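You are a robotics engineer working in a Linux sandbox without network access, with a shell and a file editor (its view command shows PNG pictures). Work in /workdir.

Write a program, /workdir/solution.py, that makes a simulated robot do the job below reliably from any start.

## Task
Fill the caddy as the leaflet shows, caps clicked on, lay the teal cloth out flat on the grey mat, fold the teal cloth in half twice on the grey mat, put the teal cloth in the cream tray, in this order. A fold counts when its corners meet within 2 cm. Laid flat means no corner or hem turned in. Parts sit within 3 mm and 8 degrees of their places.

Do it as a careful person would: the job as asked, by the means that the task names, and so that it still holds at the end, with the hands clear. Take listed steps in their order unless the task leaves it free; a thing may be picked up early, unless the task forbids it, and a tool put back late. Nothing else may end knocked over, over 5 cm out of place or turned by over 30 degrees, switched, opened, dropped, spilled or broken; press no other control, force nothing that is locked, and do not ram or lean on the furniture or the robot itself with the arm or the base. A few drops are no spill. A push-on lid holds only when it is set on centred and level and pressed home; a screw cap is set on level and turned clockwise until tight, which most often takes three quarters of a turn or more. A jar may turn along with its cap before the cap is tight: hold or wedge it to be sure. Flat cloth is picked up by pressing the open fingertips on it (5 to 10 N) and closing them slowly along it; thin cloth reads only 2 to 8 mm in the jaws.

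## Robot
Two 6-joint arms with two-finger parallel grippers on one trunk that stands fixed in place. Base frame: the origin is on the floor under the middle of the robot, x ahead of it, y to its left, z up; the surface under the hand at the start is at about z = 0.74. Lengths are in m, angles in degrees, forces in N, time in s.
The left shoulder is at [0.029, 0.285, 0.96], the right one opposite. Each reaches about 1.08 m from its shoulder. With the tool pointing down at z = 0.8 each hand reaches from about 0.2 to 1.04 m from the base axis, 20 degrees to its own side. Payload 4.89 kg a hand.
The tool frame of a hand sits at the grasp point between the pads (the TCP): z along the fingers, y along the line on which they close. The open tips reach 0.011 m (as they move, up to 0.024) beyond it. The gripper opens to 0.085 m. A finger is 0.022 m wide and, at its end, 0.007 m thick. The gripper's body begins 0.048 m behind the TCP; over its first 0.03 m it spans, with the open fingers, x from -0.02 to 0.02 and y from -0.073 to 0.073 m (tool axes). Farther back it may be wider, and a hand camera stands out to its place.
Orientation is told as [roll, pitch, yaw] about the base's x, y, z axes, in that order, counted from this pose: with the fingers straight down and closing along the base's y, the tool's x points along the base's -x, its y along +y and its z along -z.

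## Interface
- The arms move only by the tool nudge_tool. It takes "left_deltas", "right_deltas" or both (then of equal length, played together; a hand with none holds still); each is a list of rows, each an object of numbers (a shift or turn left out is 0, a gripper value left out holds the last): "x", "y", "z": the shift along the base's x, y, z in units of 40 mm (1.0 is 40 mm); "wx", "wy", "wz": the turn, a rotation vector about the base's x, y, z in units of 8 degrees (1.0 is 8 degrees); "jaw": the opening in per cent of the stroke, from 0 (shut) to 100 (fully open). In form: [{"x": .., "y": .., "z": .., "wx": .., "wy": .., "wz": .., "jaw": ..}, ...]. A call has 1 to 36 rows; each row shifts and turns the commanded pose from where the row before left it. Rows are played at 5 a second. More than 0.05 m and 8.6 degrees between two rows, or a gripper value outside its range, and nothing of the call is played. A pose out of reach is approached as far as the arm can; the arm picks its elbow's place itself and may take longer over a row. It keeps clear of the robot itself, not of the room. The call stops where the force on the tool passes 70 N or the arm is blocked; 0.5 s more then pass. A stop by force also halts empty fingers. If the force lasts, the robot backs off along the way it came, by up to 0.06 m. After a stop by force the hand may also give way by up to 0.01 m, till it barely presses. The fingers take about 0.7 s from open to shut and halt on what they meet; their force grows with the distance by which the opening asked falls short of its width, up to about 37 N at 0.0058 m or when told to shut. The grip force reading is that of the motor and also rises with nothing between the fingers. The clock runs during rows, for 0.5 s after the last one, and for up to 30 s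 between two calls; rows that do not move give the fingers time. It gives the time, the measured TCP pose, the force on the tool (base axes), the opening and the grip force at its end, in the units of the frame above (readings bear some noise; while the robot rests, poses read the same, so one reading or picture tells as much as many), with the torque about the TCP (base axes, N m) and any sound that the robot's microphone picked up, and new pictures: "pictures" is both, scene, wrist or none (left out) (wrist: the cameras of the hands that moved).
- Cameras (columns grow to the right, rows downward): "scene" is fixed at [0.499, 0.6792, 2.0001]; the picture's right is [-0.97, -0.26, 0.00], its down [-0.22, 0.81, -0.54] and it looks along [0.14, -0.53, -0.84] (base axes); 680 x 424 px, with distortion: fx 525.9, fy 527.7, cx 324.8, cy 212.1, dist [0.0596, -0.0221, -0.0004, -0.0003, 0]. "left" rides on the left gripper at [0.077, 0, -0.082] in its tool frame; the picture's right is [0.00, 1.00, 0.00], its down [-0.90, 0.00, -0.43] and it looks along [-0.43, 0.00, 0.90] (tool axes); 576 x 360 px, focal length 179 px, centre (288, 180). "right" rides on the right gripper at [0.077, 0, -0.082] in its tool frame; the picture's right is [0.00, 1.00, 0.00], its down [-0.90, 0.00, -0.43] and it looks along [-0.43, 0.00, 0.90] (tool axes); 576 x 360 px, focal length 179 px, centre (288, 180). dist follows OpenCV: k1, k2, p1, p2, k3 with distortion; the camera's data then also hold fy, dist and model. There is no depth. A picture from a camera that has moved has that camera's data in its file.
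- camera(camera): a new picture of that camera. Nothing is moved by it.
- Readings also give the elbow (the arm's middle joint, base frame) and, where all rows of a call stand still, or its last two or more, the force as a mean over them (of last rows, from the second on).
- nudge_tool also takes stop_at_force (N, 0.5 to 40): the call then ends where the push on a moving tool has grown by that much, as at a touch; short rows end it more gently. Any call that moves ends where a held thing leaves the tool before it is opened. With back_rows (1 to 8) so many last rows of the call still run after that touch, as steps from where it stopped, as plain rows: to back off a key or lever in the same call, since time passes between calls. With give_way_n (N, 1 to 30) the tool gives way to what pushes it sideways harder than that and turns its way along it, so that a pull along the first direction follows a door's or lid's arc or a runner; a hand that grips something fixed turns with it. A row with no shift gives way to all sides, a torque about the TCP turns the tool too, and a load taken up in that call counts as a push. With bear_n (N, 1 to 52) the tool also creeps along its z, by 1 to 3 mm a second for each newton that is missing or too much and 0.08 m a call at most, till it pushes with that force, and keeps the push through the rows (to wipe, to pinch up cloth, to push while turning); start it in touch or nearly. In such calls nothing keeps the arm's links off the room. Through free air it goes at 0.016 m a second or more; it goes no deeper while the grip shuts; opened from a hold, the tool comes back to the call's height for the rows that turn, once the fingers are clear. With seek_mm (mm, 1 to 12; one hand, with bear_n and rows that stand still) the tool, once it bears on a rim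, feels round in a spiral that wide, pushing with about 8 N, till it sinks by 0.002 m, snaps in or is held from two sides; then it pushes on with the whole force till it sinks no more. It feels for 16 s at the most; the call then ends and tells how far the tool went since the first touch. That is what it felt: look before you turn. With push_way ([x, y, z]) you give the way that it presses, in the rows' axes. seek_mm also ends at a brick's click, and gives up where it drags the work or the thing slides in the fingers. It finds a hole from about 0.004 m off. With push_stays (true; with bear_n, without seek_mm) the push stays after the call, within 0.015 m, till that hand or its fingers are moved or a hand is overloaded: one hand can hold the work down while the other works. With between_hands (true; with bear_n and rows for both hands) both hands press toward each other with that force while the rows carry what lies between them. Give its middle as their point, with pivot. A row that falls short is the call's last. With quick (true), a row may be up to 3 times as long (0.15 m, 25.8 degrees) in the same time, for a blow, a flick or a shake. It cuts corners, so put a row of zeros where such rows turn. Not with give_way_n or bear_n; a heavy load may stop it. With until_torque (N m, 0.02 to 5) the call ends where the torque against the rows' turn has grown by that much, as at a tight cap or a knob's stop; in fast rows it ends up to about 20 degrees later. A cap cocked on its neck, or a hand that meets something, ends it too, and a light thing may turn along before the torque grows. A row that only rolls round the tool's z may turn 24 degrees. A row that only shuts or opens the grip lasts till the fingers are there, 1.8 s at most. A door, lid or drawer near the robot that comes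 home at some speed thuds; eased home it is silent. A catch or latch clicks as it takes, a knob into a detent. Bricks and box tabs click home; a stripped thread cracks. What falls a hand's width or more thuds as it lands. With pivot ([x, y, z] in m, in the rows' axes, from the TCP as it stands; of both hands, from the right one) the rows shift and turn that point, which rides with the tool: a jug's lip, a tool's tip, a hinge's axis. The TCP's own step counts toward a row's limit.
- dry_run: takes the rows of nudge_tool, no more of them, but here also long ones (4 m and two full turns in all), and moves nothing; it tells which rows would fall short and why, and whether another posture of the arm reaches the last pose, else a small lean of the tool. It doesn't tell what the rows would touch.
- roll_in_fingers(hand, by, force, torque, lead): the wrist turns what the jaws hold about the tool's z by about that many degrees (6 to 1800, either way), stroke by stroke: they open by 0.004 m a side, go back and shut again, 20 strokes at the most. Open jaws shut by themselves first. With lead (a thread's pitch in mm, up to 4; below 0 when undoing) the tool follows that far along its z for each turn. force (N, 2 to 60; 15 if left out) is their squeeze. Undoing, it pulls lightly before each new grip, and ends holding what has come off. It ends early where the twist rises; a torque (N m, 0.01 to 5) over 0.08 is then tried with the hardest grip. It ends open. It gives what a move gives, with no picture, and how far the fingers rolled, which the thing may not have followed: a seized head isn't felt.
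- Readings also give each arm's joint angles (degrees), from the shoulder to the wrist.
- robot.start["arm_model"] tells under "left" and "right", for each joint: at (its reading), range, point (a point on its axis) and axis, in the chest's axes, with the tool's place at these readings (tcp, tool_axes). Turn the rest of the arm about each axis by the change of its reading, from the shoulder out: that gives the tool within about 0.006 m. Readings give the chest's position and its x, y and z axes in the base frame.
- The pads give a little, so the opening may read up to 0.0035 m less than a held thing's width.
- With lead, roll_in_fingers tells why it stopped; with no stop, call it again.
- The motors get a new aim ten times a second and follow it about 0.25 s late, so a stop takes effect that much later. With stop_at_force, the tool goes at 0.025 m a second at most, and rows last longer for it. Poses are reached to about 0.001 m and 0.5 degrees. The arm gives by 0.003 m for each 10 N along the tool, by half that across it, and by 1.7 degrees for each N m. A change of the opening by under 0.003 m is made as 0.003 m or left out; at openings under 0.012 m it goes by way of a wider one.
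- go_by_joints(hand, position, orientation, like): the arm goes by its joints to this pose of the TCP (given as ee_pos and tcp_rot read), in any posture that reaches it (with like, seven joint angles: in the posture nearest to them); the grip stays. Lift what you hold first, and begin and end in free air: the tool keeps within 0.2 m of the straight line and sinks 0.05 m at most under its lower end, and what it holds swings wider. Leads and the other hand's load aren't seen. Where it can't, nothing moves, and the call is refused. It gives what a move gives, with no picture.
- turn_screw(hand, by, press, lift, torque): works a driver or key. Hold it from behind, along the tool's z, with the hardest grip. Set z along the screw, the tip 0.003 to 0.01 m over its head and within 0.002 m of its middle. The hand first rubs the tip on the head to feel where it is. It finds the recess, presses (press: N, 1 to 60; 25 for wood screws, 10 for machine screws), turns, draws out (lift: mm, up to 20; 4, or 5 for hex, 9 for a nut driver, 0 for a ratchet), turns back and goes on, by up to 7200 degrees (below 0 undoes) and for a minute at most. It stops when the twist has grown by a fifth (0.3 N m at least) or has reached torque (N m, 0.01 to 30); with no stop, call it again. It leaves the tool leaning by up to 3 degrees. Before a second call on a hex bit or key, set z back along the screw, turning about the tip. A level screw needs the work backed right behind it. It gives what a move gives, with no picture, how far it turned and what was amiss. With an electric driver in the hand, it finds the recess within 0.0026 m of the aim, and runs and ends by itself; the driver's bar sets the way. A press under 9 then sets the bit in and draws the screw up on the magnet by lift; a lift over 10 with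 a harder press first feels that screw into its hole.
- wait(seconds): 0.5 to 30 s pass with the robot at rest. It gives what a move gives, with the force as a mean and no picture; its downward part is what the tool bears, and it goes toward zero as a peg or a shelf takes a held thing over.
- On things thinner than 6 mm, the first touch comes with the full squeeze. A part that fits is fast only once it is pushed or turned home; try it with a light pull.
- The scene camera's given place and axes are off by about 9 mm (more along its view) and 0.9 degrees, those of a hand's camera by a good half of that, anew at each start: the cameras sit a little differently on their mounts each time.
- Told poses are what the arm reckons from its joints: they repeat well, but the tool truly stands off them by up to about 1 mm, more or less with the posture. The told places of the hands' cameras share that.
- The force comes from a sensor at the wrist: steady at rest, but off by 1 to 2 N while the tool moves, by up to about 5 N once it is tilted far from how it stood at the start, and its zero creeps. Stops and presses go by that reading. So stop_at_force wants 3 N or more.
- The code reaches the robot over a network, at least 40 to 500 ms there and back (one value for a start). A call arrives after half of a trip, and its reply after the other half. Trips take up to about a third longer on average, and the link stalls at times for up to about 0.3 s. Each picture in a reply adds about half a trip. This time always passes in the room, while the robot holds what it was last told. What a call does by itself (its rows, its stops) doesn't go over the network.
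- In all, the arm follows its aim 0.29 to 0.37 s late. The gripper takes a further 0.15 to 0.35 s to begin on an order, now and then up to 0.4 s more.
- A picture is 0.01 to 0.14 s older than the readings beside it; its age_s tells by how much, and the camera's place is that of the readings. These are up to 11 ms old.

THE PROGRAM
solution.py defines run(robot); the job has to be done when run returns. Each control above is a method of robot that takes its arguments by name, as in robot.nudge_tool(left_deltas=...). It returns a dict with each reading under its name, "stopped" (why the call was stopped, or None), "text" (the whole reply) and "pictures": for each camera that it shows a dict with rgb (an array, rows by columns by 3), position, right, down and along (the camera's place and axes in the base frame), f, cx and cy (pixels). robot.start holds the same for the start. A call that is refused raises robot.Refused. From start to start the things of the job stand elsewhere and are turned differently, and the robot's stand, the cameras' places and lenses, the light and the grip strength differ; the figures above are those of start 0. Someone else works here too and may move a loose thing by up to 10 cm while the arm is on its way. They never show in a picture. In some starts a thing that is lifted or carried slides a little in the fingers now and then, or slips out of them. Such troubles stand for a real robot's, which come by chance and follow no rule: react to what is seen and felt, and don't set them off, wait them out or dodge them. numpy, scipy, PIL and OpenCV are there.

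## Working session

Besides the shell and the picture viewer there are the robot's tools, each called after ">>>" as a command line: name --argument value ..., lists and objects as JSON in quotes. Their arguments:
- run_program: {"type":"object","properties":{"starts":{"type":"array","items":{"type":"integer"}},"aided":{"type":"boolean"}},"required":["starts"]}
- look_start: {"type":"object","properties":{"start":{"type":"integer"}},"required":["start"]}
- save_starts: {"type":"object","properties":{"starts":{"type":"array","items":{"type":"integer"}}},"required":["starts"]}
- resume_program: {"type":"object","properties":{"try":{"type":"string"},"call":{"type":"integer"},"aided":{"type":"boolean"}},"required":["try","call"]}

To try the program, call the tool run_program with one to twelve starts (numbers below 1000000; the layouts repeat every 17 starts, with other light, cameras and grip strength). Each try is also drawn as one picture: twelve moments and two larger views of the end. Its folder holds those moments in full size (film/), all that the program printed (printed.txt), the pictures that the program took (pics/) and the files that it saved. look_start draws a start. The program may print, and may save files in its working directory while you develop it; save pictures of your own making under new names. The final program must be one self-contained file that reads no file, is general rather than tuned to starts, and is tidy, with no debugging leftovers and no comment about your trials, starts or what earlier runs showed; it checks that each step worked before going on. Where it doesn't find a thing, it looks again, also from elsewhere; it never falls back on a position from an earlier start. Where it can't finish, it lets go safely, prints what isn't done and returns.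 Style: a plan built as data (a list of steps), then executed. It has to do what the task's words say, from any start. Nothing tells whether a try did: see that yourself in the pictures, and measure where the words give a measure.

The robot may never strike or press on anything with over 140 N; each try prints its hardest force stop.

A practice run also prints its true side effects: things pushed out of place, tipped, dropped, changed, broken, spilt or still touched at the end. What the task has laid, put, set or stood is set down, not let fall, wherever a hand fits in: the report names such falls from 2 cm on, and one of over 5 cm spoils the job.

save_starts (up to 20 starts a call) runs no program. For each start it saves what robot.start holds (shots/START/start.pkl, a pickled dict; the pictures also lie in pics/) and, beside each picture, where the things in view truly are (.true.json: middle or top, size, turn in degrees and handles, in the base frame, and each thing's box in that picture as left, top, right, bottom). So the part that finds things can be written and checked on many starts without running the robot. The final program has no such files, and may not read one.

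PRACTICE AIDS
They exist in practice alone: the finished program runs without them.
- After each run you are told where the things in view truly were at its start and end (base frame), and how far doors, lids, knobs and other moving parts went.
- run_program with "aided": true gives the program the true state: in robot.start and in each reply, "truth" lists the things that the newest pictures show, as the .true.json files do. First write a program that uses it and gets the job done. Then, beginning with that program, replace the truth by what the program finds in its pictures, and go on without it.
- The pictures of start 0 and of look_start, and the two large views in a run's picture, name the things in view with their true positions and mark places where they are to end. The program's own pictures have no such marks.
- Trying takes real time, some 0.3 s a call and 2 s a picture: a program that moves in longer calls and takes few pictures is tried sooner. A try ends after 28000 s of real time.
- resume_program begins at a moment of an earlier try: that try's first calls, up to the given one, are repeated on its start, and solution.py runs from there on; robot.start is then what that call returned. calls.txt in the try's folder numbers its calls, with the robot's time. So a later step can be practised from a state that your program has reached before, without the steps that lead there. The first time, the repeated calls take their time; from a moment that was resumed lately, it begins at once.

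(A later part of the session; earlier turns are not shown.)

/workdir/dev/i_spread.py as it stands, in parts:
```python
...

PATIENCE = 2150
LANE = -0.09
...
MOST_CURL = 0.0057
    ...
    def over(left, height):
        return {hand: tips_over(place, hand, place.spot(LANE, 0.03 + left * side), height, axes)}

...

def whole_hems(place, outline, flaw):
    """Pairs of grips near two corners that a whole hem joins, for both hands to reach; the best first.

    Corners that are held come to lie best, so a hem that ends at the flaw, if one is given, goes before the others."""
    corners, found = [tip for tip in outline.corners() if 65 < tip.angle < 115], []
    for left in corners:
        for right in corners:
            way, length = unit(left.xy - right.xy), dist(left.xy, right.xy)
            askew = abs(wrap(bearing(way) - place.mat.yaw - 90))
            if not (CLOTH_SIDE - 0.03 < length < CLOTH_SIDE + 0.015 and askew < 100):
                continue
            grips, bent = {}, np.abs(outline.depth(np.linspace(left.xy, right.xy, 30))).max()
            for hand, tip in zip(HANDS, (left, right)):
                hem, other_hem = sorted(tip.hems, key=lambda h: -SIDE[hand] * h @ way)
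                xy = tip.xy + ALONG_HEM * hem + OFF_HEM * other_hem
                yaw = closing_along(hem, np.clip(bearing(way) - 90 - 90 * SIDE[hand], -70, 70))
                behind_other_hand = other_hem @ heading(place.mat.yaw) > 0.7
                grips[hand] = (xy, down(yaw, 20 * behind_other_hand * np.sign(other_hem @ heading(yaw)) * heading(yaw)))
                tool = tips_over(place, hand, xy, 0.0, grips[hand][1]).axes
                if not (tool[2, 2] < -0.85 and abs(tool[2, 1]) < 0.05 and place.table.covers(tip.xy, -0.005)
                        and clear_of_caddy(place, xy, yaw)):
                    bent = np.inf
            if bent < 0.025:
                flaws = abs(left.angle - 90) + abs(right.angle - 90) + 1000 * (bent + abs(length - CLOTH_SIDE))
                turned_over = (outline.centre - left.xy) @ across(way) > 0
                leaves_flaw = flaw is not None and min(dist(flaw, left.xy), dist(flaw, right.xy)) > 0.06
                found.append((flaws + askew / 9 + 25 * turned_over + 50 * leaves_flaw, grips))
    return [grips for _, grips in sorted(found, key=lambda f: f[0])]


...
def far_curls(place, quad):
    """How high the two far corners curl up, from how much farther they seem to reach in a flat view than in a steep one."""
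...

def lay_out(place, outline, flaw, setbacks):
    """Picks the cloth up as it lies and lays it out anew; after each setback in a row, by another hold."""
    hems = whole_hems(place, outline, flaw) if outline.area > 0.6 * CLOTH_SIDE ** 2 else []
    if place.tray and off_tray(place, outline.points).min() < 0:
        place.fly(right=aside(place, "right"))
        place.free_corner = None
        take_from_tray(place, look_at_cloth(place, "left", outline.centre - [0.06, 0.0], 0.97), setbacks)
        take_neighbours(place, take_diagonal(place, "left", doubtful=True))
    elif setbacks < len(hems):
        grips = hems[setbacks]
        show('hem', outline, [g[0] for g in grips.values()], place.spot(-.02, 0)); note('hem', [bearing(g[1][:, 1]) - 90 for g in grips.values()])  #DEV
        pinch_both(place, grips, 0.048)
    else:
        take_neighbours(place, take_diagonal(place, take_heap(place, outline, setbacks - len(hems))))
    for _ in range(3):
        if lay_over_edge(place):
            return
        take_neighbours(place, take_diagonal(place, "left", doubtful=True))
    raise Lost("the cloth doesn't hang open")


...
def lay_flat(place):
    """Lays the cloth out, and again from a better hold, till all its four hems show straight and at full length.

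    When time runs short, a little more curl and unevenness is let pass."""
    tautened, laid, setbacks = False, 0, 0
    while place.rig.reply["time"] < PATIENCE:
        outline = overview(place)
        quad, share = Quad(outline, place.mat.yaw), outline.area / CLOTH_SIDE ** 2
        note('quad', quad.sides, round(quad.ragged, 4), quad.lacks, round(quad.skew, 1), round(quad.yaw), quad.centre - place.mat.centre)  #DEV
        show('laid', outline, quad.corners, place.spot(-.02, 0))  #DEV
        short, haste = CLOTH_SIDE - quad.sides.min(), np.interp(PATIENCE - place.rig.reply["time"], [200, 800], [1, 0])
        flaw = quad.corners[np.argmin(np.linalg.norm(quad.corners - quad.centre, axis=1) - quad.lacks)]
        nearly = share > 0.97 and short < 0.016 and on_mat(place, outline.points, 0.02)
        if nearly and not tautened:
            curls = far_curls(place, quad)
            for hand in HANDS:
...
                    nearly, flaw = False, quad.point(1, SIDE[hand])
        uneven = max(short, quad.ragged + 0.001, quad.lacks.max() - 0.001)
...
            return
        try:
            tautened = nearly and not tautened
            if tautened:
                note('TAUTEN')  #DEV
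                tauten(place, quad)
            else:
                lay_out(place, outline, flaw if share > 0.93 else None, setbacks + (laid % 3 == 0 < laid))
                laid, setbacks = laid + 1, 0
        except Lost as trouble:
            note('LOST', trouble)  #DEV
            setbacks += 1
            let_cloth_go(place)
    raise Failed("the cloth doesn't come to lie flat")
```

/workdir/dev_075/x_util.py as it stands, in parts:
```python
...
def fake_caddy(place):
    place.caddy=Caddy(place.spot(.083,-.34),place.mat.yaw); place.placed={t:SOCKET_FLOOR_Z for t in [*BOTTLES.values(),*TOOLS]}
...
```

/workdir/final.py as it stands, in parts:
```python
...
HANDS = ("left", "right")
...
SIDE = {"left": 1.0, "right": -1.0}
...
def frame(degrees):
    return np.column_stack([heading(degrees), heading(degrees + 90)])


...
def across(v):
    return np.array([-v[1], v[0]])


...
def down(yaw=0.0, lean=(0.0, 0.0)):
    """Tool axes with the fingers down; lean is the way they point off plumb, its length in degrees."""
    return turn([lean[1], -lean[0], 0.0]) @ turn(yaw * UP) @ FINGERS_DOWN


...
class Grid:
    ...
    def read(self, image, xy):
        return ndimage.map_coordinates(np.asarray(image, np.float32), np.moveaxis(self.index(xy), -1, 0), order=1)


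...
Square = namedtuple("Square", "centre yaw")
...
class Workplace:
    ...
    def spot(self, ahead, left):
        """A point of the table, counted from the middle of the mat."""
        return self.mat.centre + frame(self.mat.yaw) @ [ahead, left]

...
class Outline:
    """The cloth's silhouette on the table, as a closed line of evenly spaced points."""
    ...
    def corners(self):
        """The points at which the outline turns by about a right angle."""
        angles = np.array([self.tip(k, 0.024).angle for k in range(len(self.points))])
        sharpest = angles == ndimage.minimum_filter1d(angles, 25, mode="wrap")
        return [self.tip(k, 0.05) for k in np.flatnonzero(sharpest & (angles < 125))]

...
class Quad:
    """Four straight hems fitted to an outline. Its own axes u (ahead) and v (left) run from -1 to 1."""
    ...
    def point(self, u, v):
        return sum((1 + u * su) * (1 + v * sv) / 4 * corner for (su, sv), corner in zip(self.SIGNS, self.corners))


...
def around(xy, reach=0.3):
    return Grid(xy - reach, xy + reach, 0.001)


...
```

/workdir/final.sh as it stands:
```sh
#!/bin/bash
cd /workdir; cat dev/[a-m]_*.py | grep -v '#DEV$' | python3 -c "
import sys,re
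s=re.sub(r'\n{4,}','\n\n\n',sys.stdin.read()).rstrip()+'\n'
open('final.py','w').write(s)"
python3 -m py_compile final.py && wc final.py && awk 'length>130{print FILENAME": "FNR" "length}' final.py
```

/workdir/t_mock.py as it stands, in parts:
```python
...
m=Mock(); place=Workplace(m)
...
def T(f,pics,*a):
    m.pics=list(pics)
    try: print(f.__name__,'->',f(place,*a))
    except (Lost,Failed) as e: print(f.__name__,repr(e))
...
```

```bash
cd /workdir; python3 - <<'E'
def sub(f,a,b):
    s=open('dev/'+f).read(); assert s.count(a)==1,(f,a); open('dev/'+f,'w').write(s.replace(a,b))
f='i_spread.py'
sub(f,'def whole_hems(place, outline, flaw):','def whole_hems(place, outline, flaw, flip):')
sub(f,'''    Corners that are held come to lie best, so a hem that ends at the flaw, if one is given, goes before the others."""''',
'''    Corners that are held come to lie best, so a hem that ends at the flaw, if one is given, goes before the others.
    With flip, a hem by which the cloth gets turned over does."""''')
sub(f,'''                found.append((flaws + askew / 9 + 25 * turned_over + 50 * leaves_flaw, grips))''',
'''                unwanted = 0 if flip and turned_over else 25 * turned_over + 35 * flip + 50 * leaves_flaw
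                found.append((flaws + askew / 9 + unwanted, grips))''')
sub(f,'def lay_out(place, outline, flaw, setbacks):','def lay_out(place, outline, flaw, flip, setbacks):')
sub(f,'whole_hems(place, outline, flaw) if','whole_hems(place, outline, flaw, flip) if')
sub(f,'''    tautened, laid, setbacks = False, 0, 0
''','''    tautened, laid, curled, setbacks = False, 0, 0, 0
''')
sub(f,'''        flaw = quad.corners[np.argmin(np.linalg.norm(quad.corners - quad.centre, axis=1) - quad.lacks)]
''','''        flaw, flip = quad.corners[np.argmin(np.linalg.norm(quad.corners - quad.centre, axis=1) - quad.lacks)], False
''')
sub(f,'''            curls = far_curls(place, quad)
            for hand in HANDS:
                if curls[hand] > MOST_CURL + 0.01 * haste:
                    nearly, flaw = False, quad.point(1, SIDE[hand])
''','''            high = [hand for hand, curl in far_curls(place, quad).items() if curl > MOST_CURL + 0.01 * haste]
            if high:
                # A corner keeps its curl: it is either brought to the near side or turned face down.
                nearly, flaw, curled = False, quad.point(1, SIDE[high[0]]), curled + 1
                flip = len(high) == 2 or curled % 2 == 0
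''')
sub(f,'flaw if share > 0.93 else None, setbacks + (laid % 3 == 0 < laid))','flaw if share > 0.93 else None, flip, setbacks + (not flip and laid % 3 == 0 < laid))')
E
./mk.sh dev/x_util.py; cat > t_m3.py <<'E'
for cx in (place.mat.centre[0],0.6,0.75,0.85,0.92):
    place.mat=Square(np.array([cx,place.mat.centre[1]]),place.mat.yaw); fake_caddy(place)
    g=around(place.spot(-.02,0)); mask=np.abs((g.xy-place.spot(-.02,0))@frame(place.mat.yaw)).max(-1)<.1475
    o=Outline(g,mask); q=Quad(o,place.mat.yaw)
    for side,flip in ((1,False),(-1,False),(1,True)):
        H=whole_hems(place,o,q.point(1,side),flip)
        print(round(cx,2),side,flip,[tuple(tuple(np.sign((h[k][0]-q.centre)@frame(q.yaw)).astype(int).tolist()) for k in HANDS) for h in H[:4]])
m.pics=[209,210]; 
T(lay_flat,[209,210])
E
timeout 100 python3 t_mock.py t_m3.py 2>&1 | cut -c1-170 | head -24; ./final.sh; cp final.py solution.py; python3 undef.py u; sed -n '/^def lay_flat/,/^# -----/p' solution.py; grep -n -i -E 'note\(|show\(|DEV|truth|SPY|open\(|start [0-9]|trial' solution.py
```

```text
Square(centre=array([0.48379871, 0.0158786 ]), yaw=np.float64(0.08970996216105602)) (array([-0.23068277, -0.61023216]), array([0.45560616, 0.58010302])) [array([ 0.001679
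        0.37909995]), array([-0.00131037,  0.00267217,  0.00591082,  0.18323726, -0.24799314,
        0.12601397])]
[(197, 'left'), (198, 'right'), (202, 'left'), (203, 'right'), (209, 'left'), (210, 'right'), (213, 'left'), (215, 'left'), (218, 'left'), (220, 'left'), (222, 'left'), (
0.48 1 False [((1, 1), (-1, 1)), ((1, 1), (1, -1)), ((-1, 1), (1, 1)), ((-1, 1), (-1, -1))]
0.48 -1 False [((-1, -1), (1, -1)), ((1, 1), (1, -1)), ((1, -1), (-1, -1)), ((-1, 1), (-1, -1))]
0.48 1 True [((1, 1), (1, -1)), ((1, -1), (-1, -1)), ((-1, 1), (1, 1)), ((1, 1), (-1, 1))]
0.6 1 False [((1, 1), (-1, 1)), ((1, 1), (1, -1)), ((-1, 1), (1, 1)), ((-1, 1), (-1, -1))]
0.6 -1 False [((-1, -1), (1, -1)), ((1, 1), (1, -1)), ((1, -1), (-1, -1)), ((-1, 1), (-1, -1))]
0.6 1 True [((1, 1), (1, -1)), ((1, -1), (-1, -1)), ((-1, 1), (1, 1)), ((1, 1), (-1, 1))]
0.75 1 False [((1, 1), (-1, 1)), ((1, 1), (1, -1)), ((-1, 1), (1, 1)), ((-1, 1), (-1, -1))]
0.75 -1 False [((-1, -1), (1, -1)), ((1, 1), (1, -1)), ((1, -1), (-1, -1)), ((-1, 1), (-1, -1))]
0.75 1 True [((1, 1), (1, -1)), ((1, -1), (-1, -1)), ((-1, 1), (1, 1)), ((1, 1), (-1, 1))]
0.85 1 False [((-1, 1), (-1, -1))]
0.85 -1 False [((-1, 1), (-1, -1))]
0.85 1 True [((-1, 1), (-1, -1))]
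0.92 1 False [((-1, 1), (-1, -1))]
0.92 -1 False [((-1, 1), (-1, -1))]
0.92 1 True [((-1, 1), (-1, -1))]
lay_flat Failed('the teal cloth is not to be seen on the table')
  2261  13887 112122 final.py
undefined set()
unused {'_', '__init__', 'run'}
def lay_flat(place):
    """Lays the cloth out, and again from a better hold, till all its four hems show straight and at full length.

    When time runs short, a little more curl and unevenness is let pass."""
    tautened, laid, curled, setbacks = False, 0, 0, 0
    while place.rig.reply["time"] < PATIENCE:
        outline = overview(place)
        quad, share = Quad(outline, place.mat.yaw), outline.area / CLOTH_SIDE ** 2
        short, haste = CLOTH_SIDE - quad.sides.min(), np.interp(PATIENCE - place.rig.reply["time"], [200, 800], [1, 0])
        flaw, flip = quad.corners[np.argmin(np.linalg.norm(quad.corners - quad.centre, axis=1) - quad.lacks)], False
        nearly = share > 0.97 and short < 0.016 and on_mat(place, outline.points, 0.02)
        if nearly and not tautened:
            high = [hand for hand, curl in far_curls(place, quad).items() if curl > MOST_CURL + 0.01 * haste]
            if high:
                # A corner keeps its curl: it is either brought to the near side or turned face down.
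                nearly, flaw, curled = False, quad.point(1, SIDE[high[0]]), curled + 1
                flip = len(high) == 2 or curled % 2 == 0
        uneven = max(short, quad.ragged + 0.001, quad.lacks.max() - 0.001)
        if nearly and uneven < (0.009 + 0.004 * haste if tautened else 0.006) and on_mat(place, outline.points, 0.003):
            return
        try:
            tautened = nearly and not tautened
            if tautened:
                tauten(place, quad)
            else:
                lay_out(place, outline, flaw if share > 0.93 else None, flip, setbacks + (not flip and laid % 3 == 0 < laid))
                laid, setbacks = laid + 1, 0
        except Lost as trouble:
            setbacks += 1
            let_cloth_go(place)
    raise Failed("the cloth doesn't come to lie flat")


# ---------------------------------------------------------------- folding the cloth
```

```bash
cd /workdir; python3 - <<'E'
def sub(f,a,b):
    s=open('dev/'+f).read(); assert s.count(a)==1,(f,a); open('dev/'+f,'w').write(s.replace(a,b))
f='i_spread.py'
sub(f,'With flip, a hem by which the cloth gets turned over does."""','With flip, only the hems count by which the cloth gets turned over."""')
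sub(f,'''            if bent < 0.025:
''','''            turned_over = (outline.centre - left.xy) @ across(way) > 0
            if bent < 0.025 and (turned_over or not flip):
''')
sub(f,'''                turned_over = (outline.centre - left.xy) @ across(way) > 0
                leaves''','''                leaves''')
sub(f,'''                unwanted = 0 if flip and turned_over else 25 * turned_over + 35 * flip + 50 * leaves_flaw
                found.append((flaws + askew / 9 + unwanted, grips))''','''                found.append((flaws + askew / 9 + 25 * turned_over + 50 * leaves_flaw, grips))''')
sub(f,'setbacks + (not flip and laid % 3 == 0 < laid))','setbacks + (laid % 3 == 0 < laid))')
E
./mk.sh dev/x_util.py; grep -n -A8 'class Table' solution.py | head -24; grep -h -m1 -o 'Square(centre=array(\[[^]]*\]' runs/075_*/log.txt runs/070_*/log.txt | cut -c22-27 | sort | tr '\n' ' '
sed -i 's/^for cx in.*/T0=place.table\nfor cx in (.48,0.75,0.82,0.86):/; s/fake_caddy(place)$/fake_caddy(place); place.table=type("T",(),{"covers":lambda s,*a:True,"low":T0.low,"high":T0.high})()/; /^m.pics/d; /^T(lay_flat/d' t_m3.py; timeout 100 python3 t_mock.py t_m3.py 2>&1 | cut -c1-170 | tail -12; ./final.sh; cp final.py solution.py; python3 undef.py u; sed -n '/^def whole_hems/,/^def pinch_both/p' solution.py
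```

```text
565:class Table(namedtuple("Table", "mat low high")):
566-    def covers(self, xy, margin=0.0):
567-        local = (xy - self.mat.centre) @ frame(self.mat.yaw)
568-        return np.all((local > self.low - margin) & (local < self.high + margin), -1)
569-
570-
571-def find_caddy(views, grid):
572-    """The caddy, roughly: where the rims of all colours stand in their pattern."""
573-    rims = {}
 0.782  0.783  0.784  0.833  0.833  0.833  0.833  0.881  0.883 0.4827 0.4839 0.6827 0.7322 0.7325 0.7339 0.7353 0.7823 0.7831 0.7832 0.7833 0.8325 0.8325 0.8331 0.8338 0.48 1 False [((1, 1), (-1, 1)), ((1, 1), (1, -1)), ((-1, 1), (1, 1)), ((-1, 1), (-1, -1))]
0.48 -1 False [((-1, -1), (1, -1)), ((1, 1), (1, -1)), ((1, -1), (-1, -1)), ((-1, 1), (-1, -1))]
0.48 1 True [((1, 1), (1, -1)), ((-1, 1), (1, 1)), ((1, -1), (-1, -1))]
0.75 1 False [((1, 1), (-1, 1)), ((1, 1), (1, -1)), ((-1, 1), (1, 1)), ((-1, 1), (-1, -1))]
0.75 -1 False [((-1, -1), (1, -1)), ((1, 1), (1, -1)), ((1, -1), (-1, -1)), ((-1, 1), (-1, -1))]
0.75 1 True [((1, 1), (1, -1)), ((-1, 1), (1, 1)), ((1, -1), (-1, -1))]
0.82 1 False [((1, 1), (-1, 1)), ((1, 1), (1, -1)), ((-1, 1), (1, 1)), ((-1, 1), (-1, -1))]
0.82 -1 False [((-1, -1), (1, -1)), ((1, 1), (1, -1)), ((1, -1), (-1, -1)), ((-1, 1), (-1, -1))]
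0.82 1 True [((1, 1), (1, -1)), ((-1, 1), (1, 1)), ((1, -1), (-1, -1))]
0.86 1 False [((1, 1), (-1, 1)), ((1, 1), (1, -1)), ((-1, 1), (-1, -1)), ((-1, -1), (1, -1))]
0.86 -1 False [((-1, -1), (1, -1)), ((1, 1), (1, -1)), ((-1, 1), (-1, -1)), ((1, 1), (-1, 1))]
0.86 1 True [((1, 1), (1, -1))]
  2260  13877 112065 final.py
undefined set()
unused {'_', 'run', '__init__'}
def whole_hems(place, outline, flaw, flip):
    """Pairs of grips near two corners that a whole hem joins, for both hands to reach; the best first.

    Corners that are held come to lie best, so a hem that ends at the flaw, if one is given, goes before the others.
    With flip, only the hems count by which the cloth gets turned over."""
    corners, found = [tip for tip in outline.corners() if 65 < tip.angle < 115], []
    for left in corners:
        for right in corners:
            way, length = unit(left.xy - right.xy), dist(left.xy, right.xy)
            askew = abs(wrap(bearing(way) - place.mat.yaw - 90))
            if not (CLOTH_SIDE - 0.03 < length < CLOTH_SIDE + 0.015 and askew < 100):
                continue
            grips, bent = {}, np.abs(outline.depth(np.linspace(left.xy, right.xy, 30))).max()
            for hand, tip in zip(HANDS, (left, right)):
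                hem, other_hem = sorted(tip.hems, key=lambda h: -SIDE[hand] * h @ way)
                xy = tip.xy + ALONG_HEM * hem + OFF_HEM * other_hem
                yaw = closing_along(hem, np.clip(bearing(way) - 90 - 90 * SIDE[hand], -70, 70))
                behind_other_hand = other_hem @ heading(place.mat.yaw) > 0.7
                grips[hand] = (xy, down(yaw, 20 * behind_other_hand * np.sign(other_hem @ heading(yaw)) * heading(yaw)))
                tool = tips_over(place, hand, xy, 0.0, grips[hand][1]).axes
                if not (tool[2, 2] < -0.85 and abs(tool[2, 1]) < 0.05 and place.table.covers(tip.xy, -0.005)
                        and clear_of_caddy(place, xy, yaw)):
                    bent = np.inf
            turned_over = (outline.centre - left.xy) @ across(way) > 0
            if bent < 0.025 and (turned_over or not flip):
                flaws = abs(left.angle - 90) + abs(right.angle - 90) + 1000 * (bent + abs(length - CLOTH_SIDE))
                leaves_flaw = flaw is not None and min(dist(flaw, left.xy), dist(flaw, right.xy)) > 0.06
                found.append((flaws + askew / 9 + 25 * turned_over + 50 * leaves_flaw, grips))
    return [grips for _, grips in sorted(found, key=lambda f: f[0])]


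def pinch_both(place, grips, gap):
```

```bash
cd /workdir; sed -i 's/^PATIENCE = 2150/PATIENCE = 2250/' dev/i_spread.py; ./final.sh; cp final.py solution.py; cp final.py final_076.py; rm -rf dev_076; cp -r dev dev_076; python3 undef.py u; grep -n '^PATIENCE' solution.py; python3 -c "import solution; print(len(solution.PLAN))"
```

```text
  2260  13877 112065 final.py
undefined set()
unused {'run', '_', '__init__'}
1582:PATIENCE = 2250
19
```

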